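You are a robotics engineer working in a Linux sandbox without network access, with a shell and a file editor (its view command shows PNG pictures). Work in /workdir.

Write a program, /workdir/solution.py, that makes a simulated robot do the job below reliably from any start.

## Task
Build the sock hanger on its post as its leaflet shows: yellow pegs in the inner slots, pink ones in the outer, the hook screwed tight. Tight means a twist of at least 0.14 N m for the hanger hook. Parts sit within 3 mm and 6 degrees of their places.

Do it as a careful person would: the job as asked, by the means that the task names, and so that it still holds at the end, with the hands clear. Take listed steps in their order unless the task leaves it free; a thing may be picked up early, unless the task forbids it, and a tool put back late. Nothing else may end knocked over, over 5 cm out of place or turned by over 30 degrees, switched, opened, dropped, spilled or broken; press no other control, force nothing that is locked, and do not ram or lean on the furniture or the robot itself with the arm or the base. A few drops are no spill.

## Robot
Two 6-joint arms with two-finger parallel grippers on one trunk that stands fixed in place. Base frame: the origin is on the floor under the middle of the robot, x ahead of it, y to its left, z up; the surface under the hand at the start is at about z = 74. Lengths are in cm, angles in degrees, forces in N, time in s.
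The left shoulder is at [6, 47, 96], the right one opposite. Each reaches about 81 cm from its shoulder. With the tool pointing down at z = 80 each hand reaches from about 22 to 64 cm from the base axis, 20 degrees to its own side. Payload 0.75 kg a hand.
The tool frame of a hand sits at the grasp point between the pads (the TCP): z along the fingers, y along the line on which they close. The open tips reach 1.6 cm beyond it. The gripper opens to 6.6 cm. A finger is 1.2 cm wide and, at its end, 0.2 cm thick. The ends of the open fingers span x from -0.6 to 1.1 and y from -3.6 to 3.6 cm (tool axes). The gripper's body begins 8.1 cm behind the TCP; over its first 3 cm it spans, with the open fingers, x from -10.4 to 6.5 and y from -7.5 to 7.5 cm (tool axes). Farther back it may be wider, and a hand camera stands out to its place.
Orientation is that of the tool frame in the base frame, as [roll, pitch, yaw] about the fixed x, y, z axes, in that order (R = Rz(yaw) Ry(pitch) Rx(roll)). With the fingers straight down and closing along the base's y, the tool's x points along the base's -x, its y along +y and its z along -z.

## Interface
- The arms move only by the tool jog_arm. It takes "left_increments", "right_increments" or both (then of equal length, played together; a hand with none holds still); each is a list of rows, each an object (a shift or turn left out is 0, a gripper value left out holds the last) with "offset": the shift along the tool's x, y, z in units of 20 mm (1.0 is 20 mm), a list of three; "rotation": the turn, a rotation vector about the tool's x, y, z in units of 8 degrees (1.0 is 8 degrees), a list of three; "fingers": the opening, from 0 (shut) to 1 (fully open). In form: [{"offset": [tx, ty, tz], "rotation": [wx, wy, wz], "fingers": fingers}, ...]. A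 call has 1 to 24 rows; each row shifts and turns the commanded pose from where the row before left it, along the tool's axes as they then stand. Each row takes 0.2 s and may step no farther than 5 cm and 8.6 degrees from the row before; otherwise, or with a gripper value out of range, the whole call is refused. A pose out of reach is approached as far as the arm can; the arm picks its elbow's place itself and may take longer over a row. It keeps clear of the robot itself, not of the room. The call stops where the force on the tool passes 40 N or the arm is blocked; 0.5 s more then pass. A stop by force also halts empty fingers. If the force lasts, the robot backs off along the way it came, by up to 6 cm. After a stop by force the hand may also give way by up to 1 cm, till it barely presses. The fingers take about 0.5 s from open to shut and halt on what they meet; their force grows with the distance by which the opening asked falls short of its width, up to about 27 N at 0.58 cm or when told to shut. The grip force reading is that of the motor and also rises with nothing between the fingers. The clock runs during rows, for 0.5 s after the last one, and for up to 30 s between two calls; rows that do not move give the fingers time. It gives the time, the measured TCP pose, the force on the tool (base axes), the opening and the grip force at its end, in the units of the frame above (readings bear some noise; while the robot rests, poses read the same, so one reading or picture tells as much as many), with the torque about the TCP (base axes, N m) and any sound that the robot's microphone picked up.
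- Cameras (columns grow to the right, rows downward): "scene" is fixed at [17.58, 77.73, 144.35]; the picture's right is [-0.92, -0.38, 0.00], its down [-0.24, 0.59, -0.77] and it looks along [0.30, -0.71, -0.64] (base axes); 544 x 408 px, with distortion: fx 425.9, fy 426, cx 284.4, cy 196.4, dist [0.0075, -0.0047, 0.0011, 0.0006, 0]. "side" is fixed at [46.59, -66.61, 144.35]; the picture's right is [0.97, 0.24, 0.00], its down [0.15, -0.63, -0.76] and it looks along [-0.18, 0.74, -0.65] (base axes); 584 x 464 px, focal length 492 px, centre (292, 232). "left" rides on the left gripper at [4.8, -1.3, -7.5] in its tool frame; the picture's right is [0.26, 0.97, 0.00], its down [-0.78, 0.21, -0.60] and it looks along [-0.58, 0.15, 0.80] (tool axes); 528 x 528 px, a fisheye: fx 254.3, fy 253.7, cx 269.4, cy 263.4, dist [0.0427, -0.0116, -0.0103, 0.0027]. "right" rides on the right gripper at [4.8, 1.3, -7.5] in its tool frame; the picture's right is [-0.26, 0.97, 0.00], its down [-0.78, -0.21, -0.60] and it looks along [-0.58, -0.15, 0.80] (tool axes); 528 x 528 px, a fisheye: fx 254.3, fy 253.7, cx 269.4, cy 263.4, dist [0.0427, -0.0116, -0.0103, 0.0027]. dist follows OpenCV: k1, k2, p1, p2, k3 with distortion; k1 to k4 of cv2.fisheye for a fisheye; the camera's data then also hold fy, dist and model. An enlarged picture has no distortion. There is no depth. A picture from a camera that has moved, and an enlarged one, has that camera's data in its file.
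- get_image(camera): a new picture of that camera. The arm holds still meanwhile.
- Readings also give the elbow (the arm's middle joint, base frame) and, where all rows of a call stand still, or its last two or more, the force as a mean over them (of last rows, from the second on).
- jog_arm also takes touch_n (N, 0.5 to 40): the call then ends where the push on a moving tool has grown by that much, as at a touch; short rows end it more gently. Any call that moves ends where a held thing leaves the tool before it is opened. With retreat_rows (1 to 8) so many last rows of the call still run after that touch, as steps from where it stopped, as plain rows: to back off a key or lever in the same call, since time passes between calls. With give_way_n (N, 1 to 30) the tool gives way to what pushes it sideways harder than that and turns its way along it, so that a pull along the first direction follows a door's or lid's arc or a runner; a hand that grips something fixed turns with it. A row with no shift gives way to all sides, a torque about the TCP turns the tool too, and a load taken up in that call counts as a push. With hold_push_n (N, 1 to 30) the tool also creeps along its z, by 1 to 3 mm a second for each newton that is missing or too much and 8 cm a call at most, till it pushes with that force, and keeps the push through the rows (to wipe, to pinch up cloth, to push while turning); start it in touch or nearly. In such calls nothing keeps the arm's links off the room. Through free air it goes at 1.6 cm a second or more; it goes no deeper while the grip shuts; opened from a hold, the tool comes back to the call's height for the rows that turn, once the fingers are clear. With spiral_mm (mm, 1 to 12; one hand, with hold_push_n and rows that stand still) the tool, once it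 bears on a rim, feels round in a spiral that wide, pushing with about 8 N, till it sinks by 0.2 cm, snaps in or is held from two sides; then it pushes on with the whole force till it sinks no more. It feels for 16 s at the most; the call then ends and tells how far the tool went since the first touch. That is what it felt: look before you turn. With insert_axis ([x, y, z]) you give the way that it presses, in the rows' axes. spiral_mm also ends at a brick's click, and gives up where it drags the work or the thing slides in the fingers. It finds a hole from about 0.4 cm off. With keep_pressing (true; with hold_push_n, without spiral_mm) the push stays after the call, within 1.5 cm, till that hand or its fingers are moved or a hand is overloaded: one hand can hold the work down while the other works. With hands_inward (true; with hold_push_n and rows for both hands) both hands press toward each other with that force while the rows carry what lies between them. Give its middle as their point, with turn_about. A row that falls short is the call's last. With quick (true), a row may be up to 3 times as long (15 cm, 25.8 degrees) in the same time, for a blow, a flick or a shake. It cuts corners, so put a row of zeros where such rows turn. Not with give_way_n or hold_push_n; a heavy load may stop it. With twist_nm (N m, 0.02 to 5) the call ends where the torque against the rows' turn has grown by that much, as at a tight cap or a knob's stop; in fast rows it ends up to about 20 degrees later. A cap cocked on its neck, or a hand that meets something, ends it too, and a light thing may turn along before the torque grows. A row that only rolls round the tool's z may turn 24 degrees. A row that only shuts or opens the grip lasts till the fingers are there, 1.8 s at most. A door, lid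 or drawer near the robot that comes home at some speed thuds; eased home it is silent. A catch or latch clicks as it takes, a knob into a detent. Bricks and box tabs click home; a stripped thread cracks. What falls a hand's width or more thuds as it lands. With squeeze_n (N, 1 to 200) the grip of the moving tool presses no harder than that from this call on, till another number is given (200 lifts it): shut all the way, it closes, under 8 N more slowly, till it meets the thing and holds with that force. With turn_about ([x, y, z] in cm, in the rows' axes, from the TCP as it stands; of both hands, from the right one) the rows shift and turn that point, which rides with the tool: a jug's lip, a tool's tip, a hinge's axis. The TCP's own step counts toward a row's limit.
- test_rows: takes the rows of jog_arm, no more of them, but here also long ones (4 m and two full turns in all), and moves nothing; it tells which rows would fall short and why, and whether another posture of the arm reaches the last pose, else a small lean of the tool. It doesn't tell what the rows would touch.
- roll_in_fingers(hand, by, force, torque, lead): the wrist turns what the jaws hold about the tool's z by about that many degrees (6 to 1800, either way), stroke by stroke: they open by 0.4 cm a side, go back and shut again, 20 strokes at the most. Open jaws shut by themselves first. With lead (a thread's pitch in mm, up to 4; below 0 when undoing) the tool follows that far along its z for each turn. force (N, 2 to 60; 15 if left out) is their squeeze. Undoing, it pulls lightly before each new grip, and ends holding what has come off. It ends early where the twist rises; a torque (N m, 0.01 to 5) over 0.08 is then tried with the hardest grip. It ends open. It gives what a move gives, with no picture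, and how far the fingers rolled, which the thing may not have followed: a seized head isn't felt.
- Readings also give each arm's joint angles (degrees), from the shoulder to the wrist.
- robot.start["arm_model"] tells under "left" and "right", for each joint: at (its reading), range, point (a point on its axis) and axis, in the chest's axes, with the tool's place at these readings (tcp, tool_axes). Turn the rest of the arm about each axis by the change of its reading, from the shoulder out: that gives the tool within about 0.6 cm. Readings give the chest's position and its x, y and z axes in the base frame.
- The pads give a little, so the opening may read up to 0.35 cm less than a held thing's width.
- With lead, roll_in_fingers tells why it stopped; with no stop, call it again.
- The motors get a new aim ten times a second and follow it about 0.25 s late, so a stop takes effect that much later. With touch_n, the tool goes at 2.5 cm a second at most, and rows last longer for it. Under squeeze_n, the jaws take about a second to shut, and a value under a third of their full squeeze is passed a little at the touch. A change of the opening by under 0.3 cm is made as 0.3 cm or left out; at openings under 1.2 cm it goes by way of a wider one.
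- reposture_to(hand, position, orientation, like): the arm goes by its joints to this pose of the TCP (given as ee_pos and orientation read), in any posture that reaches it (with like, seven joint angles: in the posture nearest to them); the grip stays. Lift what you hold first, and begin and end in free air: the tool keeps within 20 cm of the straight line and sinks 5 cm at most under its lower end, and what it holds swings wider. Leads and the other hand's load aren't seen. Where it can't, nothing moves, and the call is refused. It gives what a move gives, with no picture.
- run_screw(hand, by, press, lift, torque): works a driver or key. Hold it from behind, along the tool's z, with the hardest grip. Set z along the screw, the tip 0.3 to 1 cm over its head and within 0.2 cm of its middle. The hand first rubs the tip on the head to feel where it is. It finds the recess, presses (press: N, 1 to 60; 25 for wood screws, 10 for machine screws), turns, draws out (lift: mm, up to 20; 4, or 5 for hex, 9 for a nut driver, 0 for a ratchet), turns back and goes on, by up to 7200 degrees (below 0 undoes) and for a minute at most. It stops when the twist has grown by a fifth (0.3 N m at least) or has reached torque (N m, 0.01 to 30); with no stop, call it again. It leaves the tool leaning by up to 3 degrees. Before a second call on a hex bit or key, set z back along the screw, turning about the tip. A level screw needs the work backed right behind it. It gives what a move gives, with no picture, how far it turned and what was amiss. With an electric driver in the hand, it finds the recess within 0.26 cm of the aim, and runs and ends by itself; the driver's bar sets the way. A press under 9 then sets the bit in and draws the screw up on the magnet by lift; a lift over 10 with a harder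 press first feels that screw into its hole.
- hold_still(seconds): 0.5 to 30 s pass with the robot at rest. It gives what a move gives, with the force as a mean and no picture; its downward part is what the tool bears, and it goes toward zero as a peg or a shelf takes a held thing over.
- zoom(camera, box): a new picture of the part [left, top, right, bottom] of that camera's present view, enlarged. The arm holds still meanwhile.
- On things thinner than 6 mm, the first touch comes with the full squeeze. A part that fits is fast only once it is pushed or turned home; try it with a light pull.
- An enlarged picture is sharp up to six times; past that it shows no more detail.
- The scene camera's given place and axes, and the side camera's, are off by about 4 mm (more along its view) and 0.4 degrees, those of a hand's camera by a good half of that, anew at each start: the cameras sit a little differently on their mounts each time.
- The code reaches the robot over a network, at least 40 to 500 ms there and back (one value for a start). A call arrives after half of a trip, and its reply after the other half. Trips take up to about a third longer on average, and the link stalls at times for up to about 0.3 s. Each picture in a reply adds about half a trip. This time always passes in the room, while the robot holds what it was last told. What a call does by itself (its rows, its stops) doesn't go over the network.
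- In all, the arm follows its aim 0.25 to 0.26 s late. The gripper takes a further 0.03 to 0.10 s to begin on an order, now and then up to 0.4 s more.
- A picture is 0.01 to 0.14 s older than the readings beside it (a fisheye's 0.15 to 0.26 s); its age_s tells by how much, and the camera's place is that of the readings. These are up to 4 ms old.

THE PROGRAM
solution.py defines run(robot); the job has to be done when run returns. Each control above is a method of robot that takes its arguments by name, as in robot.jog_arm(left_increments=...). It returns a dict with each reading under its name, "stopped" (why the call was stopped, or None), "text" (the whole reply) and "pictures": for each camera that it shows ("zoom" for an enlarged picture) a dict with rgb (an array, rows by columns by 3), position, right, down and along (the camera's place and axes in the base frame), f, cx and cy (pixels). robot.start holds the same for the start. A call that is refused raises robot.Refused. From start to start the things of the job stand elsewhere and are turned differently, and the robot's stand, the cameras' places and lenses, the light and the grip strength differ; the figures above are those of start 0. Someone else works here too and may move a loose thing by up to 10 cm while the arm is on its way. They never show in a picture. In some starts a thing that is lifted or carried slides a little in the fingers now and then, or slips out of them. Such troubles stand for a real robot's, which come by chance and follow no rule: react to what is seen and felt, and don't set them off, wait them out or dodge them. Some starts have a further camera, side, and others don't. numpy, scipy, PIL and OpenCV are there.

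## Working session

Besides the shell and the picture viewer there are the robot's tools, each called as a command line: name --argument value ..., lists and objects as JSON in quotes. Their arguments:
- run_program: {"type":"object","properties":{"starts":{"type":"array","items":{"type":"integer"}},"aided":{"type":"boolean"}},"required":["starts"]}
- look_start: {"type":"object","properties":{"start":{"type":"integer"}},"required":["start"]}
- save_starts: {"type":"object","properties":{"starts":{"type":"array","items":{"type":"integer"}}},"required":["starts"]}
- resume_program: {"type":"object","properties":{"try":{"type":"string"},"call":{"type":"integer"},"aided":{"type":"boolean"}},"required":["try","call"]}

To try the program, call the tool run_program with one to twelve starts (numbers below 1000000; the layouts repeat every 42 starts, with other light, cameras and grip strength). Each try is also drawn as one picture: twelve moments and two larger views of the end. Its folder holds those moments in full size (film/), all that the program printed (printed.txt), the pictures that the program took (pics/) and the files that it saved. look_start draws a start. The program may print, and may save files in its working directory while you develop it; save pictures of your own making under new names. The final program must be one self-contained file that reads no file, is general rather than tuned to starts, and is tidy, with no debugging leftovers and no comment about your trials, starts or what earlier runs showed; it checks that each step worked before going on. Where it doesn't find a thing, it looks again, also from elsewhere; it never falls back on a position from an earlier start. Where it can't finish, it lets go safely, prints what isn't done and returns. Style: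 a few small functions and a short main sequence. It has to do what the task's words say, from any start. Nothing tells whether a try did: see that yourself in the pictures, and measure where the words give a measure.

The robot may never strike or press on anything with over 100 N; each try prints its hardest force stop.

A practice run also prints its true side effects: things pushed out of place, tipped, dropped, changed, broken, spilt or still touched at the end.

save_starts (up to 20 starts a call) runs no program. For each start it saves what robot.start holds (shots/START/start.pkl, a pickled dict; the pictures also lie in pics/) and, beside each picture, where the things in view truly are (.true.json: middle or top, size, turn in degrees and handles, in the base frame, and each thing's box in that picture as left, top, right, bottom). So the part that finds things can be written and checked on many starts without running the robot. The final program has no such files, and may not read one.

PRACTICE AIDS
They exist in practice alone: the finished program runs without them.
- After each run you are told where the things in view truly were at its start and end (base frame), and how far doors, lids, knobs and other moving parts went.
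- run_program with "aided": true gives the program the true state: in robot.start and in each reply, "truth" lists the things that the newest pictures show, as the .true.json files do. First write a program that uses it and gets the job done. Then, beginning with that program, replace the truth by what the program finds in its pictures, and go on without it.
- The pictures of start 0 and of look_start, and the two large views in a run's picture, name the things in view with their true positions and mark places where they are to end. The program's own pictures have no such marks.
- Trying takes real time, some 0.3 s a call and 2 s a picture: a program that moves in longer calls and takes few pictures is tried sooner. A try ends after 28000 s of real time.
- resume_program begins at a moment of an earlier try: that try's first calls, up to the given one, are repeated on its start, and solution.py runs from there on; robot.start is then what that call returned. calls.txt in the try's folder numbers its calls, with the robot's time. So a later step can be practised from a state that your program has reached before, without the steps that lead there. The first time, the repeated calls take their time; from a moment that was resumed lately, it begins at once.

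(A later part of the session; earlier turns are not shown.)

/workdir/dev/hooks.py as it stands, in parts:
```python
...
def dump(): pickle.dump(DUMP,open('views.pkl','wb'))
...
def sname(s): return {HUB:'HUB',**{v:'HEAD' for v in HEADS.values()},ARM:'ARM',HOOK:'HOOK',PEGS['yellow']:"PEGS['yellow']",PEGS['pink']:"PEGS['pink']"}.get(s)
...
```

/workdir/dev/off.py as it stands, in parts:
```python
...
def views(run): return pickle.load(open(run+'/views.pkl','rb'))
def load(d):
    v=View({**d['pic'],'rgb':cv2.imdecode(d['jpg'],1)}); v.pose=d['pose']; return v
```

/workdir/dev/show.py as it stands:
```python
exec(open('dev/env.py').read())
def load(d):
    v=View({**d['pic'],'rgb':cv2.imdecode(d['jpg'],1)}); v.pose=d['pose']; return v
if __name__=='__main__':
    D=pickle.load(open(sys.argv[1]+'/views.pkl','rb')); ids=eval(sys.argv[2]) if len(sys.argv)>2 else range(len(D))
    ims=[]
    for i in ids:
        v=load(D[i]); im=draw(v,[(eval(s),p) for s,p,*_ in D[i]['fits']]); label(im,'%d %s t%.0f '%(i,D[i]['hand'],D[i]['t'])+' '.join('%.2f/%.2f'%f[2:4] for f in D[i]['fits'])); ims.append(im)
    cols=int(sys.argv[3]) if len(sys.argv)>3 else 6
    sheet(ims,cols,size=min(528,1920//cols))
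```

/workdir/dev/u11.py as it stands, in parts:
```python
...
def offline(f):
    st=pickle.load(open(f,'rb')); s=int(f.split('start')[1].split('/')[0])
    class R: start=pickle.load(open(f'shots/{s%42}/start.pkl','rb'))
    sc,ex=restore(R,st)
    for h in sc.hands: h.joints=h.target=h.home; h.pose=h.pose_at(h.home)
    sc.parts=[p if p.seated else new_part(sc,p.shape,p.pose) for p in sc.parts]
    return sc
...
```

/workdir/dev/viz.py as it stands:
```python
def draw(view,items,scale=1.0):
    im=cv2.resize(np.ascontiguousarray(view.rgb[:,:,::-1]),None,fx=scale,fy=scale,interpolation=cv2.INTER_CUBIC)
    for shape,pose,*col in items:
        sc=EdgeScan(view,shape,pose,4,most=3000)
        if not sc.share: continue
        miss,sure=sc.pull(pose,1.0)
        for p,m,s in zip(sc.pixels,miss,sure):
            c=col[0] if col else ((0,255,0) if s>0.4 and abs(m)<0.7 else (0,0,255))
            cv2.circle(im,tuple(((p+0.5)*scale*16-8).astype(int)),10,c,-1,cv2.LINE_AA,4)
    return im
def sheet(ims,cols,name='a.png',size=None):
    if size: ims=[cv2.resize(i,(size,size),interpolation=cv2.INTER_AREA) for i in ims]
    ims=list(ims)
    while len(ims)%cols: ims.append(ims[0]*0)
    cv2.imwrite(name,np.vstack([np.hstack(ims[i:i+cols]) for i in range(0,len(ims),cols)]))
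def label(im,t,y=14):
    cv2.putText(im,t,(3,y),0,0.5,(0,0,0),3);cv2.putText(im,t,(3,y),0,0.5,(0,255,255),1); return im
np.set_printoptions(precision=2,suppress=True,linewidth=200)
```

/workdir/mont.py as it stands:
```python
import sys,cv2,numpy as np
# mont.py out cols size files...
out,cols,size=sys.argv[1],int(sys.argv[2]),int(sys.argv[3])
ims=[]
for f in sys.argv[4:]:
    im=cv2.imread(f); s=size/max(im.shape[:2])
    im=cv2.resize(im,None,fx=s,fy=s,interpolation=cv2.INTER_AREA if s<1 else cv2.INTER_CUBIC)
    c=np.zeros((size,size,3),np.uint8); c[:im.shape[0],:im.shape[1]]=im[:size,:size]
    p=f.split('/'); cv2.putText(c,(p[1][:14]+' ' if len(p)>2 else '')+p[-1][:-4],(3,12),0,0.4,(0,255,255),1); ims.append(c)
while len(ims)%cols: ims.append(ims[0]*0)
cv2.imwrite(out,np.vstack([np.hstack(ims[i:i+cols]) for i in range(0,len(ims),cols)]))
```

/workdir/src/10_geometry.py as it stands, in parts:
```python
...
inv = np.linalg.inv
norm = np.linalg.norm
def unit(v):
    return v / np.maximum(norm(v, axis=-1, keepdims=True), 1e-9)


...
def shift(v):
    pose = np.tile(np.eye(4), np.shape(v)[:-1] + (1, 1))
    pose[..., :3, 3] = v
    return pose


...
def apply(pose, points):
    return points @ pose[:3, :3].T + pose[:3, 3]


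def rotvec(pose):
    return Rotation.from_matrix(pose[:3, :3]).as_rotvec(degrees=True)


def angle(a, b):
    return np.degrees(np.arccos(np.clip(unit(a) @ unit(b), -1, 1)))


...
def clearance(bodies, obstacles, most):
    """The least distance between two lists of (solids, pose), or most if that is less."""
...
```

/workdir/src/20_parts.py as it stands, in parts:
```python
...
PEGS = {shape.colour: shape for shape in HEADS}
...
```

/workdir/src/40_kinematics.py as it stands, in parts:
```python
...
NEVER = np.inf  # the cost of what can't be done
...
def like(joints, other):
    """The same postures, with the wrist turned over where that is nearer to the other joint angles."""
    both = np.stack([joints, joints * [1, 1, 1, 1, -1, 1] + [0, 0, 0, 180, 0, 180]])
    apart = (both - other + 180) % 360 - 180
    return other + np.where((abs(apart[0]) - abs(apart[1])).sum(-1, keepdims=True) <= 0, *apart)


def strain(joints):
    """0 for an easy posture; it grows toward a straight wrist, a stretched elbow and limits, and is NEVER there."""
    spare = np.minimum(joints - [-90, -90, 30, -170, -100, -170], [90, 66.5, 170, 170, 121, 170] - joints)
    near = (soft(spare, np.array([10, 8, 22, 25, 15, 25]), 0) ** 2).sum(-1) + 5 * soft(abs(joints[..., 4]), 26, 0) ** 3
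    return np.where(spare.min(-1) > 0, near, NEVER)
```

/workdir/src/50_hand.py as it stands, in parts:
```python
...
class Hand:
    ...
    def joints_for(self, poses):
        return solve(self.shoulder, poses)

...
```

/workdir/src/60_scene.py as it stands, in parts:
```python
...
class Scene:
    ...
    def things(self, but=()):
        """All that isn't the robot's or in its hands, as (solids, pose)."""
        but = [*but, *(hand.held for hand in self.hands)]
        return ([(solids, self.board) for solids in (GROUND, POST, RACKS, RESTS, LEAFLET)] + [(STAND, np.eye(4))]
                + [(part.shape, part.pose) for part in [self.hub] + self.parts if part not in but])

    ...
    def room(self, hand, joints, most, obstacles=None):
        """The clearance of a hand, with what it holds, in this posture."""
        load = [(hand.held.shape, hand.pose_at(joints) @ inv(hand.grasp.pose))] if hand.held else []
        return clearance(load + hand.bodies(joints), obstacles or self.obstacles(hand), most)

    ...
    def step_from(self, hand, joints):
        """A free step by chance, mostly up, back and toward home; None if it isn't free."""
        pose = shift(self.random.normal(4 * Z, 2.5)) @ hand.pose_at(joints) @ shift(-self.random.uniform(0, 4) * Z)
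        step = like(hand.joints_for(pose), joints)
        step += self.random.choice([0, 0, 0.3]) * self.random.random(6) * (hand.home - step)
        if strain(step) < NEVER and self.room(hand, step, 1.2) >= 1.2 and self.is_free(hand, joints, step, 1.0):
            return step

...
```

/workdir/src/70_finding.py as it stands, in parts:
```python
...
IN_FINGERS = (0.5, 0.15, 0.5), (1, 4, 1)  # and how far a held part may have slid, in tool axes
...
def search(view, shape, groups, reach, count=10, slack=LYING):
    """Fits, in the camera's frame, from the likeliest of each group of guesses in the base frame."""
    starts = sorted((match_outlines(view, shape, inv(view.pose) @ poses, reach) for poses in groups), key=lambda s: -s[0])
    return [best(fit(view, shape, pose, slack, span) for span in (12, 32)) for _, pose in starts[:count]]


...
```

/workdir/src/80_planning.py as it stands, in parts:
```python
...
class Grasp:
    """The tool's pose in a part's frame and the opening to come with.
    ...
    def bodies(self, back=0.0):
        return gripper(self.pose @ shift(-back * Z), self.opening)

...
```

```bash
cd /workdir && grep -E "STEP (choose|enter|push|insert)|FIT" runs/038_start15/log.txt | awk '$1+0>=400 && $1+0<=700' | sed -e 's/ \+/ /g' -e 's/\[ /[/g' | cut -c1-200
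```

```text
 417.6 STEP choose ARM [29.8 6.3 92.6] | r tip[3.2 0. 0.5] z[0.7 0. -0.7] x[-0.7 0. -0.7] w2.2 | cost 0.2 seat [46.6 2.1 84.3] entry [1. 1. 0.] cpu 0.3
 425.9 FIT past [-0.29 -0.43] h 0.77 rot [-13.4 9.1 0.2] F [0.2, 0.8, 1.0] goal [41.13 -3.78 84.75] [3.1 0.2 -0.4]
 432.1 FIT past [0.03 -0.22] h -0.22 rot [-10.4 4.9 -0.5] F [-4.6, -6.6, 3.1] goal [41.21 -3.48 84.75] [0.2 4.2 -0.4]
 436.2 FIT past [0.11 -0.2 ] h -0.27 rot [-13.2 12.4 -0.7] F [-7.2, -10.1, 7.6] goal [41.2 -3.43 84.78] [-0. 4.8 -0.2]
 439.9 FIT past [0.44 0.42] h -0.15 rot [-12.7 12.1 -0.2] F [2.3, 2.8, 1.7] goal [41.13 -3.5 84.74] [-0.2 3.5 -0.3]
 446.4 FIT past [0.52 0.5 ] h -0.04 rot [0. -1.3 0.5] F [2.3, 4.0, 4.1] goal [41.26 -3.51 84.77] [-0.2 3. -0.5]
 446.4 STEP enter False cpu 2.9
 450.7 FIT past [-0.04 -0.27] h 0.70 rot [-16.6 10.8 -0.3] F [-2.4, -4.2, 0.2] goal [41.19 -3.79 84.78] [3.2 1. -0.4]
 453.9 FIT past [-0.36 -0.43] h 0.66 rot [-12.9 9.2 -0.2] F [2.8, 4.8, 0.3] goal [41.2 -3.78 84.76] [3.2 1.1 -0.5]
 460.1 FIT past [0.13 -0.3 ] h -0.24 rot [-10.6 5.8 -0.3] F [-3.6, -5.7, 4.6] goal [41.23 -3.49 84.77] [0.4 4. -0.5]
 464.0 FIT past [-0.05 -0.25] h -0.16 rot [-14.4 13.8 0.2] F [-6.0, -10.2, 8.1] goal [41.29 -3.32 84.62] [0.8 3. -1.3]
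 467.5 FIT past [0.72 0.13] h -0.14 rot [-12.2 8.2 -1.4] F [2.8, 2.8, 1.8] goal [41.19 -3.46 84.79] [-0.3 3.6 -0.4]
 467.5 STEP enter False cpu 2.4
 472.7 FIT past [-0.12 -0.25] h 0.36 rot [-16.9 13. 0.4] F [1.6, 2.6, -0.5] goal [41.14 -3.84 84.78] [3.2 -0.1 -0.5]
 476.2 FIT past [-0.39 -0.47] h 0.65 rot [-13.1 9.2 0.1] F [1.5, 4.5, -0.2] goal [41.17 -3.83 84.79] [3.1 -0.1 -0.6]
 482.3 FIT past [-0.08 -0.13] h -0.65 rot [-11.9 6.1 -0.6] F [-2.2, -2.9, 0.8] goal [41.29 -3.57 84.8 ] [1.6 3. -0.5]
 487.6 FIT past [0.02 0.01] h -1.75 rot [-0.7 1.8 0.4] F [0.3, 2.3, 0.3] goal [41.33 -3.59 84.86] [2.5 1.6 -0.7]
 487.6 STEP enter True cpu 2.0
 491.4 FIT past [-0.98 0.48] h -0.30 rot [-3.7 18.3 -3. ] F [-3.5, -4.3, 5.7] goal [41.34 -3.56 84.87] [2.3 1.5 -0.4]
 491.4 STEP push False cpu 0.7
 495.5 STEP insert TROUBLE the arm doesn't go in
 506.8 STEP choose ARM [33.2 -37. 104.8] | r tip[3.3 0. 0.6] z[0.8 0. -0.6] x[-0.6 -0. -0.8] w2.2 > l tip[10.1 0. 0.5] z[-1. 0. -0.] x[0. 0. -1.] w2.2 > r tip[2.6 0. 0.4] z[0.5 0. -0.9] x[-0.9 0. -0.5
 544.6 STEP choose ARM [30.6 -13.8 98.9] | l tip[10.2 0. 0.6] z[-1. 0. 0.] x[-0. 0. -1.] w2.2 > r tip[2.6 0. 0.3] z[0.3 0. -1. ] x[-1. 0. -0.3] w2.2 | cost 0.0 seat [47. 2.3 84.4] entry [-1. 1. 0.] cp
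 577.4 STEP choose ARM [38.8 6.3 93.1] | r tip[2.9 0. 0.2] z[0.3 -0. -1. ] x[-1. 0. -0.3] w2.2 | cost 0.2 seat [47. 2.3 84.4] entry [-1. -1. 0.] cpu 0.3
 588.1 FIT past [-0.51 -0.27] h 0.73 rot [12.4 -8.5 0.1] F [3.3, 2.5, -0.1] goal [41.34 -3.56 84.87] [0. 0. -0.]
 594.4 FIT past [-0.43 0.35] h -0.28 rot [12.8 -11.1 -0.2] F [3.9, 3.0, 3.7] goal [41.34 -3.56 84.87] [0. 0. -0.]
 598.0 FIT past [-0.17 0.34] h -0.33 rot [13.2 -10.4 0. ] F [2.3, 2.2, 2.2] goal [41.34 -3.56 84.87] [0. 0. -0.]
 601.6 FIT past [0. 0.31] h -0.35 rot [13.3 -10.1 -0.3] F [5.2, 3.8, 3.1] goal [41.34 -3.56 84.87] [0. 0. -0.]
 608.1 FIT past [-0.25 0.33] h -0.49 rot [-0. 2.7 0. ] F [-6.8, -8.6, 13.0] goal [41.34 -3.56 84.87] [0. 0. -0.]
 608.1 STEP enter False cpu 3.3
 613.6 FIT past [-0.51 -0.47] h 1.18 rot [13.3 -5.9 -0. ] F [3.4, 3.4, -1.3] goal [41.34 -3.56 84.87] [0. 0. -0.]
 619.9 FIT past [-0.27 0.13] h -0.16 rot [13.3 -10.1 -0.4] F [3.8, 3.4, -1.2] goal [41.34 -3.56 84.87] [0. 0. -0.]
 623.5 FIT past [-0.1 0.14] h -0.22 rot [13.3 -10.5 -0.2] F [3.7, 3.8, 0.1] goal [41.34 -3.56 84.87] [0. 0. -0.]
 629.7 FIT past [-0.43 0.27] h -0.50 rot [0.4 -1.4 -0.1] F [-5.5, -6.7, 6.8] goal [41.34 -3.56 84.87] [0. 0. -0.]
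 629.7 STEP enter False cpu 2.7
 635.4 FIT past [-0.51 -0.32] h 1.07 rot [12.9 -9.5 0.3] F [-1.0, -1.1, -0.8] goal [41.34 -3.56 84.87] [0. 0. -0.]
 641.7 FIT past [-0.24 0.13] h -0.10 rot [13.3 -10.1 -0.2] F [4.1, 4.0, -0.2] goal [41.34 -3.56 84.87] [0. 0. -0.]
 645.3 FIT past [-0.08 0.22] h -0.17 rot [12.9 -10.2 -0.1] F [4.2, 3.9, -1.3] goal [41.34 -3.56 84.87] [0. 0. -0.]
 651.5 FIT past [-0.5 0.34] h -0.49 rot [-0.1 -1.5 -0.2] F [-3.5, -5.6, 5.0] goal [41.34 -3.56 84.87] [0. 0. -0.]
 651.5 STEP enter False cpu 2.9
 656.0 STEP insert TROUBLE the arm doesn't go in
 662.4 STEP choose ARM [35.6 -36.1 107.1] | r tip[3. -0. 0.2] z[0.4 0. -0.9] x[-0.9 -0. -0.4] w2.2 | cost 0.0 seat [47. 2.3 84.4] entry [1. -1. 0.] cpu 0.4
 675.0 FIT past [-0.54 -0.39] h 0.46 rot [12.7 9.1 0.2] F [-0.5, 0.1, -0.9] goal [40.97 -4.17 84.7 ] [2.1 0.6 0.3]
 681.1 FIT past [-0.1 -0.08] h -0.54 rot [14.8 7.3 1. ] F [-9.2, -6.6, 4.5] goal [41.05 -3.78 84.66] [0.5 2.9 0.1]
 687.0 FIT past [-0.11 -0.03] h -1.87 rot [-0.3 0.2 -0. ] F [-0.7, -1.1, -0.1] goal [41.05 -3.84 84.7 ] [0.4 3.8 0.1]
 687.0 STEP enter True cpu 1.9
 690.8 FIT past [-0.15 -0.05] h -1.89 rot [0. -0.5 -0. ] F [-7.1, -7.7, 14.0] goal [41.12 -3.77 84.73] [0.2 4.9 0.2]
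 690.8 STEP push True cpu 0.6
 697.6 STEP insert None cpu 3.9
 697.6 STEP choose ARM [37.3 15.9 75.7] | l tip[2.6 0. 0.3] z[-0.3 0. -1. ] x[1. 0. -0.3] w2.2 | cost 2.5 seat [35.2 1.8 84.2] entry [1. -1. 0.] cpu 1.3
```

```bash
cd /workdir && for f in runs/03[458]*/log.txt; do grep -E "^ *[0-9.]+ [lr] [0-9]+ .*held thing left" $f | sed -e 's/ \+/ /g' -e 's/\[ /[/g' | awk -v f=$f '{print substr(f,6,12), $0}' | sed -e 's/ lag \[[^]]*\]//' -e 's/ err \[[^]]*\]//' | cut -c1-150; done | grep -v twist_nm
```

```text
034_start5/l 1310.1 l 28 q [-37. 31. 76. -3. 68. -29.] p [46.52 15.45 90.25] F [0.7, 0.0, -2.8] [-0.06, -0.04, 0.03] w 0.0 stopped in row 9 (left hand
038_start105  758.9 l 5 q [-49. 15. 103. 10. 85. 16.] p [30.07 24.89 90.99] F [0.3, 0.4, -2.4] [-0.07, -0.1, 0.04] w 0.0 stopped in row 4 (left hand):
038_start14/ 1433.9 r 22 q [64. 66. 16. -8. 84. -151.] p [36.84 9.46 87.21] F [-0.7, -2.0, -0.3] [0.07, -0.05, 0.04] w 0.0 stopped in row 16 (right ha
038_start22/ 1397.5 r 17 q [65. 69. 12. -14. 83. -152.] p [37.96 9.88 87.09] F [-0.8, -1.9, 1.1] [0.08, -0.05, 0.02] w 0.0 stopped in row 7 (right han
038_start35/  292.4 l 7 q [-36. 9. 103. -24. 46. 19.] p [40.04 14.82 96.02] F [0.5, -0.4, -1.0] [-0.01, 0.02, -0.01] w 0.0 stopped in row 7 (left hand
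038_start38/  256.4 r 2 q [34. 55. 42. 9. 80. 118.] p [53.33 -11.49 85.43] F [0.7, 0.2, -0.6] [0.0, 0.01, -0.03] w 0.0 stopped in row 2 (right hand): 
038_start38/  306.5 l 7 q [-46. 21. 110. -6. 28. 14.] p [37.24 13.47 83.11] F [-0.2, 0.1, -0.5] [-0.05, -0.01, 0.03] w 0.0 stopped in row 7 (left hand
```

```bash
cd /workdir && cat dev/off.py dev/env.py dev/ed.py; python mont.py a.png 2 800 runs/038_start105/film/$(ls runs/038_start105/film | sed -n 1p) runs/038_start105/film/$(ls runs/038_start105/film | sed -n 6p); ls runs/038_start105/film
```

```text
exec(open('dev/u11.py').read().split("if __name__")[0])
def views(run): return pickle.load(open(run+'/views.pkl','rb'))
def load(d):
    v=View({**d['pic'],'rgb':cv2.imdecode(d['jpg'],1)}); v.pose=d['pose']; return v
import glob,pickle,time,json,sys
for f in sorted(glob.glob('src/*.py'))+['dev/viz.py']: exec(compile(open(f).read(),f,'exec'))
def P(r,h):
    T=shift(r[h+'_ee_pos']); T[:3,:3]=Rotation.from_euler('xyz',r[h+'_orientation'],degrees=True).as_matrix(); return T
def sub(f,a,b,n=1):
    f='/workdir/src/'+[x for x in __import__('os').listdir('/workdir/src') if x.startswith(f)][0] if f[0].isdigit() else f
    s=open(f).read(); assert s.count(a)>=1,(f,a); open(f,'w').write(s.replace(a,b) if n==0 else s.replace(a,b,n))
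00_0s.png
01_55s.png
02_115s.png
03_202s.png
04_315s.png
05_483s.png
06_740s.png
07_910s.png
08_1123s.png
09_1384s.png
10_1703s.png
11_2060s.png
```

View /workdir/a.png

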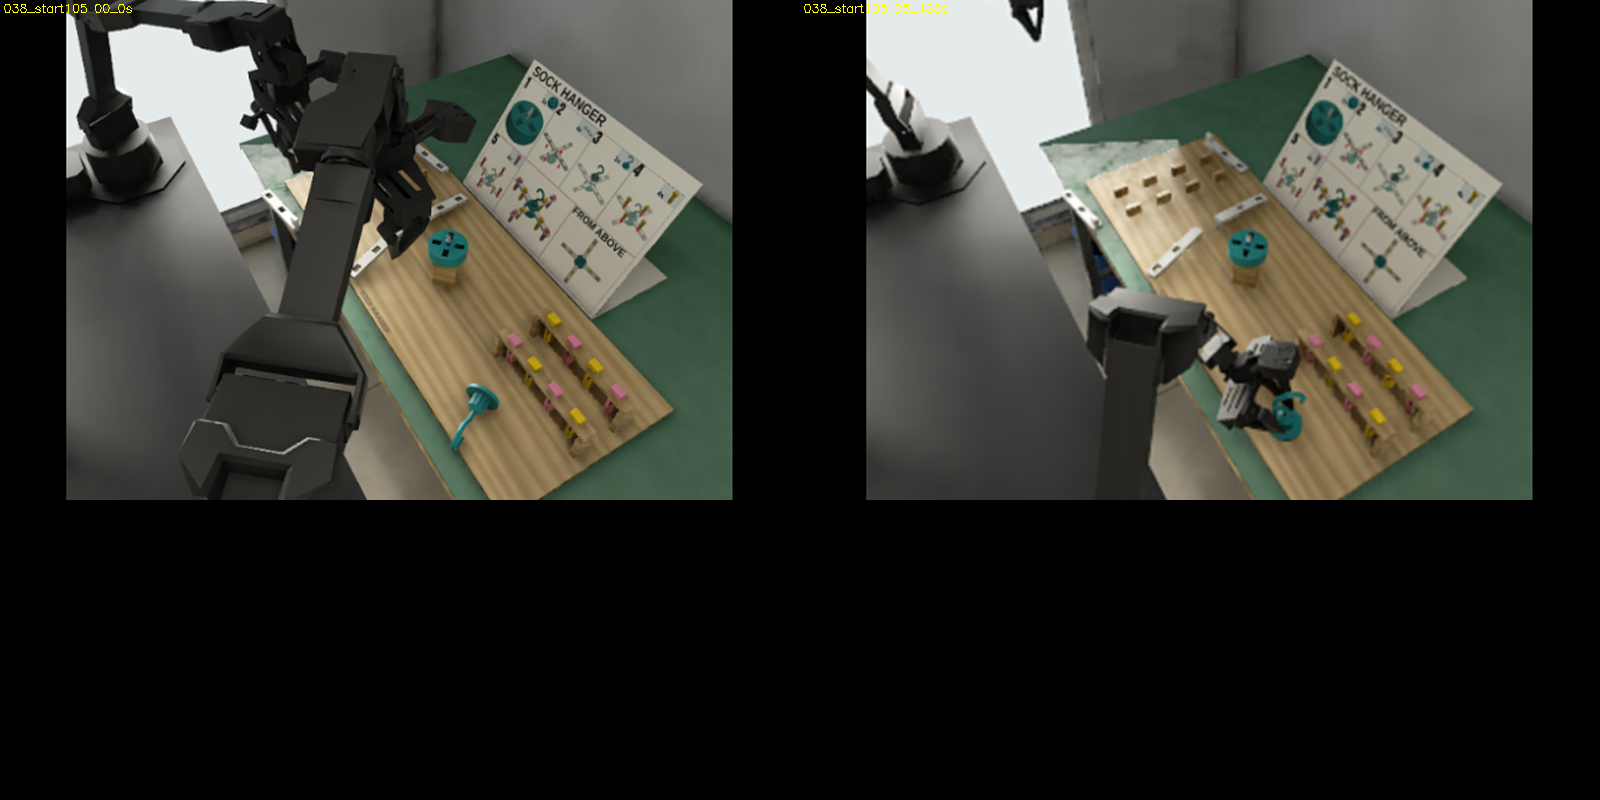

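```bash
cd /workdir && cat dev/u11.py | head -40
```

```text
# offline planning on surveyed states
exec(open('dev/env.py').read())
import os; os.chdir('/tmp'); exec(open('/workdir/dev/hooks.py').read()); os.chdir('/workdir')
def say(*a): print(' '.join(' '.join(map(str,a)).split()).replace('[ ','[').replace(' ]',']'),flush=True)
def offline(f):
    st=pickle.load(open(f,'rb')); s=int(f.split('start')[1].split('/')[0])
    class R: start=pickle.load(open(f'shots/{s%42}/start.pkl','rb'))
    sc,ex=restore(R,st)
    for h in sc.hands: h.joints=h.target=h.home; h.pose=h.pose_at(h.home)
    sc.parts=[p if p.seated else new_part(sc,p.shape,p.pose) for p in sc.parts]
    return sc
def first_state(run): return min(glob.glob(run+'/state_*.pkl'),key=lambda f:int(f.split('_')[-1][:-4]))
if __name__=='__main__':
  for s in eval(sys.argv[1]):
    sc=offline(first_state(sorted(r for r in glob.glob(f'runs/*_start{s}') if glob.glob(r+'/state_*.pkl') and r>='runs/020' and (r.startswith('runs/020') or 'STEP missing' in open(r+'/log.txt').read()))[-1])); print('START',s,sc.hub.pose[:3,3])
    for shape in ([ARM]*4+[HOOK]+[PEGS['yellow']]*4+[PEGS['pink']]*4)[:int(sys.argv[2]) if sys.argv[2:] else 13]:
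        try: part,chain,f=choose(sc,shape,free_places(sc,shape))
        except Trouble: continue
        part.pose,part.seated=f.goal,True
```

```bash
cd /workdir
python - <<'E'
import pickle
D=pickle.load(open('runs/038_start13/views.pkl','rb'))
for t in D[310]['truth']: print(t)
print(D[310].keys())
E
cat dev/w9.py; cat dev/viz.py
```

```text
{'name': 'hanger arm', 'centre': [51.0, -14.6, 84.1], 'size': [13.7, 2.2, 3.0], 'yaw': -45.0, 'tilt': 4, 'foot_top_z': [82.5, 85.6]}
{'name': 'hanger arm', 'centre': [51.0, -3.1, 83.5], 'size': [13.7, 2.2, 3.0], 'yaw': 45.0, 'tilt': 4, 'foot_top_z': [81.6, 85.5]}
{'name': 'hanger arm', 'centre': [39.3, -3.1, 84.0], 'size': [13.7, 2.2, 3.0], 'yaw': 136.0, 'tilt': 4, 'foot_top_z': [82.5, 85.6]}
{'name': 'hanger arm', 'centre': [39.4, -14.7, 84.5], 'size': [13.7, 2.2, 3.0], 'yaw': -135.0, 'tilt': 4, 'foot_top_z': [82.6, 86.5]}
{'name': 'yellow peg', 'centre': [50.7, -3.4, 82.8], 'size': [2.2, 1.4, 7.0], 'yaw': 44.0, 'tilt': 4, 'foot_top_z': [79.2, 86.3]}
{'name': 'yellow peg', 'centre': [39.7, -14.4, 83.7], 'size': [2.2, 1.4, 7.0], 'yaw': 45.0, 'tilt': 4, 'foot_top_z': [80.2, 87.3]}
{'name': 'yellow peg', 'centre': [39.6, -3.4, 83.2], 'size': [2.2, 1.4, 7.0], 'yaw': -45.0, 'tilt': 4, 'foot_top_z': [79.7, 86.8]}
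{'name': 'yellow peg', 'centre': [50.7, -14.3, 83.2], 'size': [2.2, 1.4, 7.0], 'yaw': -45.0, 'tilt': 4, 'foot_top_z': [79.7, 86.8]}
{'name': 'pink peg', 'centre': [53.5, 0.3, 88.3], 'size': [2.2, 1.4, 7.0], 'yaw': -131.0, 'tilt': 13, 'foot_top_z': [84.7, 91.9]}
{'name': 'pink peg', 'centre': [35.6, 0.4, 83.2], 'size': [2.2, 1.4, 7.0], 'yaw': -45.0, 'tilt': 4, 'foot_top_z': [79.7, 86.8]}
{'name': 'pink peg', 'centre': [54.5, -18.1, 83.3], 'size': [2.2, 1.4, 7.0], 'yaw': -45.0, 'tilt': 4, 'foot_top_z': [79.7, 86.8]}
{'name': 'pink peg', 'centre': [35.8, -18.3, 84.1], 'size': [2.2, 1.4, 7.0], 'yaw': 46.0, 'tilt': 4, 'foot_top_z': [80.5, 87.6]}
{'name': 'hanger hook', 'centre': [45.4, -8.6, 90.6], 'size': [5.6, 5.6, 10.2], 'yaw': 179.0, 'tilt': 4, 'foot_top_z': [85.3, 96.0]}
{'name': 'hanger hub', 'centre': [45.1, -8.9, 83.4], 'size': [7.2, 7.2, 7.0], 'yaw': -45.0, 'tilt': 4, 'foot_top_z': [79.7, 87.2]}
{'name': 'sock hanger board', 'centre': [45.5, -9.0, 77.8], 'size': [82.0, 33.6, 7.6], 'yaw': -90.0, 'tilt': 0, 'foot_top_z': [74.0, 81.6]}
{'name': 'sock hanger leaflet', 'centre': [76.6, -7.8, 87.3], 'size': [42.0, 19.3, 26.5], 'yaw': -97.0, 'tilt': 0, 'foot_top_z': [74.0, 100.5]}
dict_keys(['hand', 'pic', 'jpg', 'pose', 'mount', 'opening', 'truth', 'call', 't', 'fits'])
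import re,glob,sys,numpy as np
A=lambda s:np.array(s.replace(',',' ').split(),float)
out={}
for r in sys.argv[1:]:
  for f in sorted(glob.glob(r+'/log.txt')):
    fits=[]; kind=None; err=None
    for l in open(f):
        if m:=re.search(r'STEP choose (\S+) \[',l): kind=m[1].replace("PEGS['",'')[0].upper()
        if m:=re.search(r' err \[([^\]]*)\]',l): err=A(m[1])
        if m:=re.search(r'([\d.]+) FIT past \[([^\]]*)\] h (\S+) rot \[([^\]]*)\] F \[([^\]]*)\] goal \[([^\]]*)\] \[([^\]]*)\]',l): fits.append((float(m[1]),A(m[2]),float(m[3]),A(m[5]),A(m[6]),A(m[7]),err))
        if m:=re.search(r'STEP (enter|push) (\w+)',l):
            if m[1]=='enter':
                free=[x for x in fits if x[2]>0.15] or fits[:1]; z0=free[-1][4][2]; out.setdefault(kind,[]).append([f.split('/')[1][:3]+':'+f.split('/')[1][9:],fits[0][0],m[2],[x for x in fits if x[0]>free[-1][0]],z0,[]])
            else: out[kind][-1][5]=fits
            fits=[]
if __name__=='__main__':
  for kind,rows in out.items():
    ok=[r for r in rows if r[2]=='True']
    print(kind,len(rows),len(ok),'draws',np.bincount([len(r[3])-1 for r in ok if r[3]]))
    P=lambda v:np.percentile(v,[0,5,25,50,75,95,100]).round(2)
    print('  h upright',P([r[3][-1][2] for r in ok]),'sink',P([r[4]-r[3][-1][4][2] for r in ok]))
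    print('  h last draw',P([r[3][-2][2] for r in ok if len(r[3])>1]),'past',P([r[3][-2][1].min() for r in ok if len(r[3])>1]))
    print('  h pushed',P([r[5][-1][2] for r in ok if r[5]]),'sink',P([r[4]-r[5][-1][4][2] for r in ok if r[5]]),'n',np.bincount([len(r[5]) for r in ok]))
    print('  odd',[(r[0],r[1],r[2][0],[x[2] for x in r[3]],[x[2] for x in r[5]]) for r in rows if r[2]!='True' or r[3][-1][2]>-0.95][:12])
def draw(view,items,scale=1.0):
    im=cv2.resize(np.ascontiguousarray(view.rgb[:,:,::-1]),None,fx=scale,fy=scale,interpolation=cv2.INTER_CUBIC)
    for shape,pose,*col in items:
        sc=EdgeScan(view,shape,pose,4,most=3000)
        if not sc.share: continue
        miss,sure=sc.pull(pose,1.0)
        for p,m,s in zip(sc.pixels,miss,sure):
            c=col[0] if col else ((0,255,0) if s>0.4 and abs(m)<0.7 else (0,0,255))
            cv2.circle(im,tuple(((p+0.5)*scale*16-8).astype(int)),10,c,-1,cv2.LINE_AA,4)
    return im
def sheet(ims,cols,name='a.png',size=None):
    if size: ims=[cv2.resize(i,(size,size),interpolation=cv2.INTER_AREA) for i in ims]
    ims=list(ims)
    while len(ims)%cols: ims.append(ims[0]*0)
    cv2.imwrite(name,np.vstack([np.hstack(ims[i:i+cols]) for i in range(0,len(ims),cols)]))
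def label(im,t,y=14):
    cv2.putText(im,t,(3,y),0,0.5,(0,0,0),3);cv2.putText(im,t,(3,y),0,0.5,(0,255,255),1); return im
np.set_printoptions(precision=2,suppress=True,linewidth=200)
```

```bash
cd /workdir && cat > dev/y1.py <<'E'
# errors of in-hand fits relative to the target, against truth
exec(open('dev/env.py').read())
import re
SH={'HUB':HUB,'ARM':ARM,'HOOK':HOOK,"PEGS['yellow']":PEGS['yellow'],"PEGS['pink']":PEGS['pink']}
TN={'HUB':'hub','ARM':'hanger arm','HOOK':'hook',"PEGS['yellow']":'yellow peg',"PEGS['pink']":'pink peg'}
rows=[]
for run in sorted(glob.glob('runs/03[458]_*')):
    D=pickle.load(open(run+'/views.pkl','rb')); looks=[]; ids=[]
    for l in open(run+'/log.txt'):
        if m:=re.search(r'LOOK (\d+)',l): ids.append(int(m[1]))
        if m:=re.search(r'FIT past \[([^\]]*)\] h (\S+)',l): looks.append((ids[-2],ids[-1],float(m[2])))
    for i,j,h in looks:
        a,b=D[i],D[j]
        if not a['fits'] or not b['fits']: continue
        (sa,pa,ma,sha,ga),(sb,pb,mb,*_)=a['fits'][-1],b['fits'][-1]
        if mb<0.55: continue
        Ta,Tb=a['pose']@pa,b['pose']@pb
        mid=lambda s,T:apply(T,SH[s].middle if s!='HUB' else np.array([0,0,-1.1]))
        near=lambda s,c,d:min((t for t in d['truth'] if TN[s] in t['name']),key=lambda t:norm(c-t['centre']),default=None)
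        ta,tb=near(sa,mid(sa,Ta),a),near(sb,mid(sb,Tb),b)
        if ta is None or tb is None: continue
        ea,eb=mid(sa,Ta)-ta['centre'],mid(sb,Tb)-tb['centre']
        eye=inv(pa)[:3,3]; jump=inv(ga)@pa
        rows.append(dict(run=run[5:],i=i,shape=sa,m=ma,share=sha,ea=ea,eb=eb,Ta=Ta,Tb=Tb,eye=eye,open=a['opening'],h=h,dt=angle(Ta[:3,2],Z)-ta['tilt'],jump=(norm(apply(jump,SH[sa].middle)-SH[sa].middle),norm(rotvec(jump))),cam=a['pose'][:3,3]))
pickle.dump(rows,open('/tmp/y1.pkl','wb')); print(len(rows))
E
python dev/y1.py && cat > dev/y2.py <<'E'
exec(open('dev/env.py').read())
R=pickle.load(open('/tmp/y1.pkl','rb'))
P=lambda v:np.percentile(v,[1,10,50,90,99]).round(2)
groups={}
for r in R:
    if 'PEGS' in r['shape']:
        sl=angle(r['eye']+5.8*Z,Z); k=('w1.4' if r['open']<1.7 else 'w2.2', 'steep' if sl<24 else 'mid' if sl<33 else 'flat')
    else: k=(r['shape'],)
    groups.setdefault(k,[]).append(r)
for k,rs in sorted(groups.items()):
    e=np.array([r['Ta'][:3,:3].T@(r['ea']-r['eb']) for r in rs]); los=np.array([unit(r['Ta'][:3,3]-r['cam'])@(r['ea']-r['eb']) for r in rs])
    sx=np.array([np.sign(r['eye'][0]) for r in rs]); sy=np.array([np.sign(r['eye'][1]) for r in rs])
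    print(k,len(rs),'m',P([r['m'] for r in rs]),'\n   x',P(e[:,0]*sx),'y',P(e[:,1]*sy),'z',P(e[:,2]),'\n   los',P(los),'dtilt',P([r['dt'] for r in rs]),'jump',P([r['jump'][1] for r in rs]))
print('big jumps')
for r in R:
    if r['jump'][1]>7 or r['jump'][0]>0.7: print(r['run'],r['i'],r['shape'][:9],'m %.2f'%r['m'],'jump %.1f %.0f'%r['jump'],'err %.1f'%norm(r['ea']-r['eb']),'dtilt %.0f'%r['dt'],'h',r['h'])
E
python dev/y2.py
```

```text
1241
('ARM',) 489 m [0.49 0.62 0.74 0.81 0.83] 
   x [-0.21 -0.12 -0.01  0.07  0.13] y [-0.15 -0.09  0.    0.08  0.16] z [-0.23 -0.09  0.    0.09  0.22] 
   los [-0.23 -0.11  0.02  0.12  0.23] dtilt [-4.   -1.23  0.02  1.03  2.79] jump [0.04 0.09 0.2  0.75 3.41]
('HOOK',) 78 m [0.68 0.71 0.75 0.78 0.8 ] 
   x [-0.09 -0.04  0.02  0.09  0.14] y [-0.1  -0.06  0.    0.08  0.15] z [-0.16 -0.11 -0.03  0.02  0.1 ] 
   los [-0.08 -0.04  0.02  0.08  0.17] dtilt [-0.99 -0.66 -0.03  0.74  1.16] jump [0.05 0.16 0.62 1.7  2.17]
('w1.4', 'flat') 60 m [0.63 0.68 0.73 0.77 0.81] 
   x [-0.6  -0.47 -0.06  0.06  0.19] y [-0.24 -0.2  -0.06  0.1   0.15] z [-0.75 -0.49  0.05  0.12  0.25] 
   los [-0.14 -0.1   0.11  0.71  0.85] dtilt [-3.46 -0.87  0.9   2.75  3.62] jump [ 0.17  0.33  1.4   6.67 11.01]
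('w1.4', 'mid') 70 m [0.55 0.61 0.68 0.77 0.8 ] 
   x [-0.61 -0.43 -0.05  0.15  0.2 ] y [-0.24 -0.16 -0.05  0.07  0.12] z [-0.82 -0.42 -0.04  0.26  0.43] 
   los [-0.36 -0.19  0.1   0.56  0.99] dtilt [-1.61 -0.74  0.21  1.93  4.02] jump [0.13 0.23 0.73 3.02 9.49]
('w1.4', 'steep') 143 m [0.59 0.62 0.69 0.76 0.79] 
   x [-1.   -0.35 -0.2   0.08  0.5 ] y [-0.38 -0.17 -0.08  0.01  0.09] z [-0.9  -0.41 -0.15  0.12  0.41] 
   los [-0.37 -0.09  0.22  0.51  0.97] dtilt [-3.4  -1.08  0.15  2.57 14.95] jump [ 0.07  0.15  0.46  1.44 28.49]
('w2.2', 'flat') 115 m [0.67 0.73 0.79 0.83 0.84] 
   x [-0.3  -0.11 -0.04  0.07  0.11] y [-0.24 -0.15 -0.01  0.12  0.23] z [-0.14 -0.06  0.06  0.23  0.31] 
   los [-0.35 -0.19 -0.02  0.17  0.25] dtilt [-3.02 -1.31 -0.48  0.55  1.33] jump [0.07 0.15 0.55 1.37 2.4 ]
('w2.2', 'mid') 168 m [0.64 0.69 0.77 0.81 0.83] 
   x [-0.11 -0.09 -0.01  0.06  0.12] y [-0.2  -0.13 -0.05  0.05  0.11] z [-0.19 -0.13 -0.03  0.1   0.2 ] 
   los [-0.18 -0.09  0.05  0.18  0.25] dtilt [-1.76 -0.91 -0.25  0.42  1.35] jump [0.07 0.13 0.36 1.38 5.26]
('w2.2', 'steep') 118 m [0.63 0.68 0.76 0.81 0.83] 
   x [-0.15 -0.1  -0.03  0.07  0.22] y [-0.87 -0.2  -0.09  0.02  2.  ] z [-1.69 -0.42 -0.11  0.07  0.32] 
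   los [-0.47 -0.07  0.14  0.46  1.73] dtilt [-11.7   -0.95   0.04   1.24  36.12] jump [ 0.06  0.12  0.35  2.33 38.4 ]
big jumps
034_start17 221 PEGS['yel m 0.70 jump 0.2 10 err 0.3 dtilt 3 h -0.9
034_start17 223 PEGS['yel m 0.71 jump 0.2 9 err 0.1 dtilt 1 h -0.7
034_start2 238 PEGS['yel m 0.78 jump 0.5 10 err 0.1 dtilt 1 h -0.19
034_start2 240 PEGS['yel m 0.75 jump 0.6 7 err 0.1 dtilt -4 h -0.7
034_start24 209 PEGS['yel m 0.61 jump 0.7 1 err 0.6 dtilt -0 h 1.4
034_start40 182 PEGS['yel m 0.67 jump 0.6 8 err 0.4 dtilt 1 h -0.69
034_start40 277 PEGS['pin m 0.70 jump 3.9 38 err 4.0 dtilt 35 h -3.68
034_start40 296 PEGS['pin m 0.68 jump 0.3 8 err 0.3 dtilt 6 h -2.13
034_start40 313 PEGS['pin m 0.59 jump 0.5 8 err 0.3 dtilt 6 h -2.15
034_start40 315 PEGS['pin m 0.54 jump 0.3 8 err 0.2 dtilt 1 h -2.74
035_start59 243 PEGS['pin m 0.62 jump 2.3 44 err 2.1 dtilt 41 h 0.78
035_start59 245 PEGS['pin m 0.74 jump 0.9 1 err 0.4 dtilt -5 h -3.27
035_start63 218 PEGS['yel m 0.73 jump 0.2 10 err 0.3 dtilt -1 h -0.99
035_start63 266 PEGS['pin m 0.70 jump 0.4 8 err 0.5 dtilt -0 h -0.52
035_start63 268 PEGS['pin m 0.72 jump 0.6 12 err 0.6 dtilt -3 h -0.62
038_start13 348 PEGS['pin m 0.69 jump 0.7 13 err 0.6 dtilt -2 h -1.45
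038_start13 350 PEGS['pin m 0.81 jump 2.7 49 err 3.0 dtilt 23 h -0.23
038_start14 287 PEGS['pin m 0.66 jump 2.4 32 err 2.6 dtilt 32 h -0.25
038_start14 293 PEGS['pin m 0.80 jump 0.8 3 err 0.7 dtilt -13 h -8.45
038_start14 323 PEGS['pin m 0.65 jump 2.1 38 err 2.0 dtilt 36 h 0.07
038_start15 103 ARM m 0.56 jump 0.9 19 err 0.8 dtilt 17 h -0.3
038_start15 200 HOOK m 0.74 jump 0.7 1 err 0.0 dtilt 0 h -1.0
038_start15 396 PEGS['pin m 0.70 jump 2.3 46 err 1.4 dtilt 36 h -3.09
```

```bash
cd /workdir && cat > dev/y3.py <<'E'
exec(open('dev/off.py').read())
sc=offline('runs/038_start38/state_192.pkl'); L,R=sc.hands
part=min((p for p in sc.parts if p.shape is ARM and not p.seated),key=lambda p:norm(apply(p.pose,ARM.middle)-[56.3,-14.4,76.6]))
D=views('runs/038_start38'); d=D[79]; part.pose=d['pose']@d['fits'][0][1]; T=d['pose']@inv(d['mount'])
R.joints=R.target=R.joints_for(T); R.pose=T; R.opening=2.07
R.held=part; R.grasp=Grasp(inv(part.pose)@T,0,2.2,3.8,0,NEVER,IN_FINGERS)
print(R.joints,strain(R.joints),sc.room(R,R.joints,5))
for s,p in sc.things(): 
    c=clearance([(ARM,part.pose)],[(s,p)],5),clearance(R.bodies(),[(s,p)],5)
    if min(c)<5: print(sname(s) if isinstance(s,Shape) else [k for k,v in globals().items() if v is s][0],p[:3,3],c)
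n=0;a=b=0
for k in range(300):
    pose = shift(sc.random.normal(4 * Z, 2.5)) @ R.pose @ shift(-sc.random.uniform(0, 4) * Z)
    st=like(R.joints_for(pose),R.joints); a+=strain(st)<NEVER; b+=strain(st)<NEVER and sc.room(R,st,1.2)>=1.2
print('strain ok',a,'room ok',b,'steps',sum(sc.step_from(R,R.joints) is not None for _ in range(300)))
E
python dev/y3.py; python dev/show.py runs/038_start13 "(321,322,324,325,327,328,329,330)" 4
```

```text
[22.08 65.44 31.55 15.79 84.97 87.04] 1.617350168560983 1.7131777
GROUND [44.97 -3.41 84.66] (np.float32(3.1817293), np.float32(3.4553394))
RACKS [44.97 -3.41 84.66] (np.float32(3.1462193), np.float32(1.7131777))
LEAFLET [44.97 -3.41 84.66] (np.float32(3.9922037), np.float32(3.224907))
STAND [0. 0. 0.] (5, np.float32(3.824089))
PEGS['pink'] [ 52.73 -29.35  81.46] (5, np.float32(3.4684258))
PEGS['yellow'] [ 52.76 -24.6   81.46] (np.float32(4.1096377), np.float32(2.3315852))
ARM [44.97 -3.41 84.66] (np.float32(3.2085204), np.float32(2.8210015))
strain ok 129 room ok 30 steps 3
```

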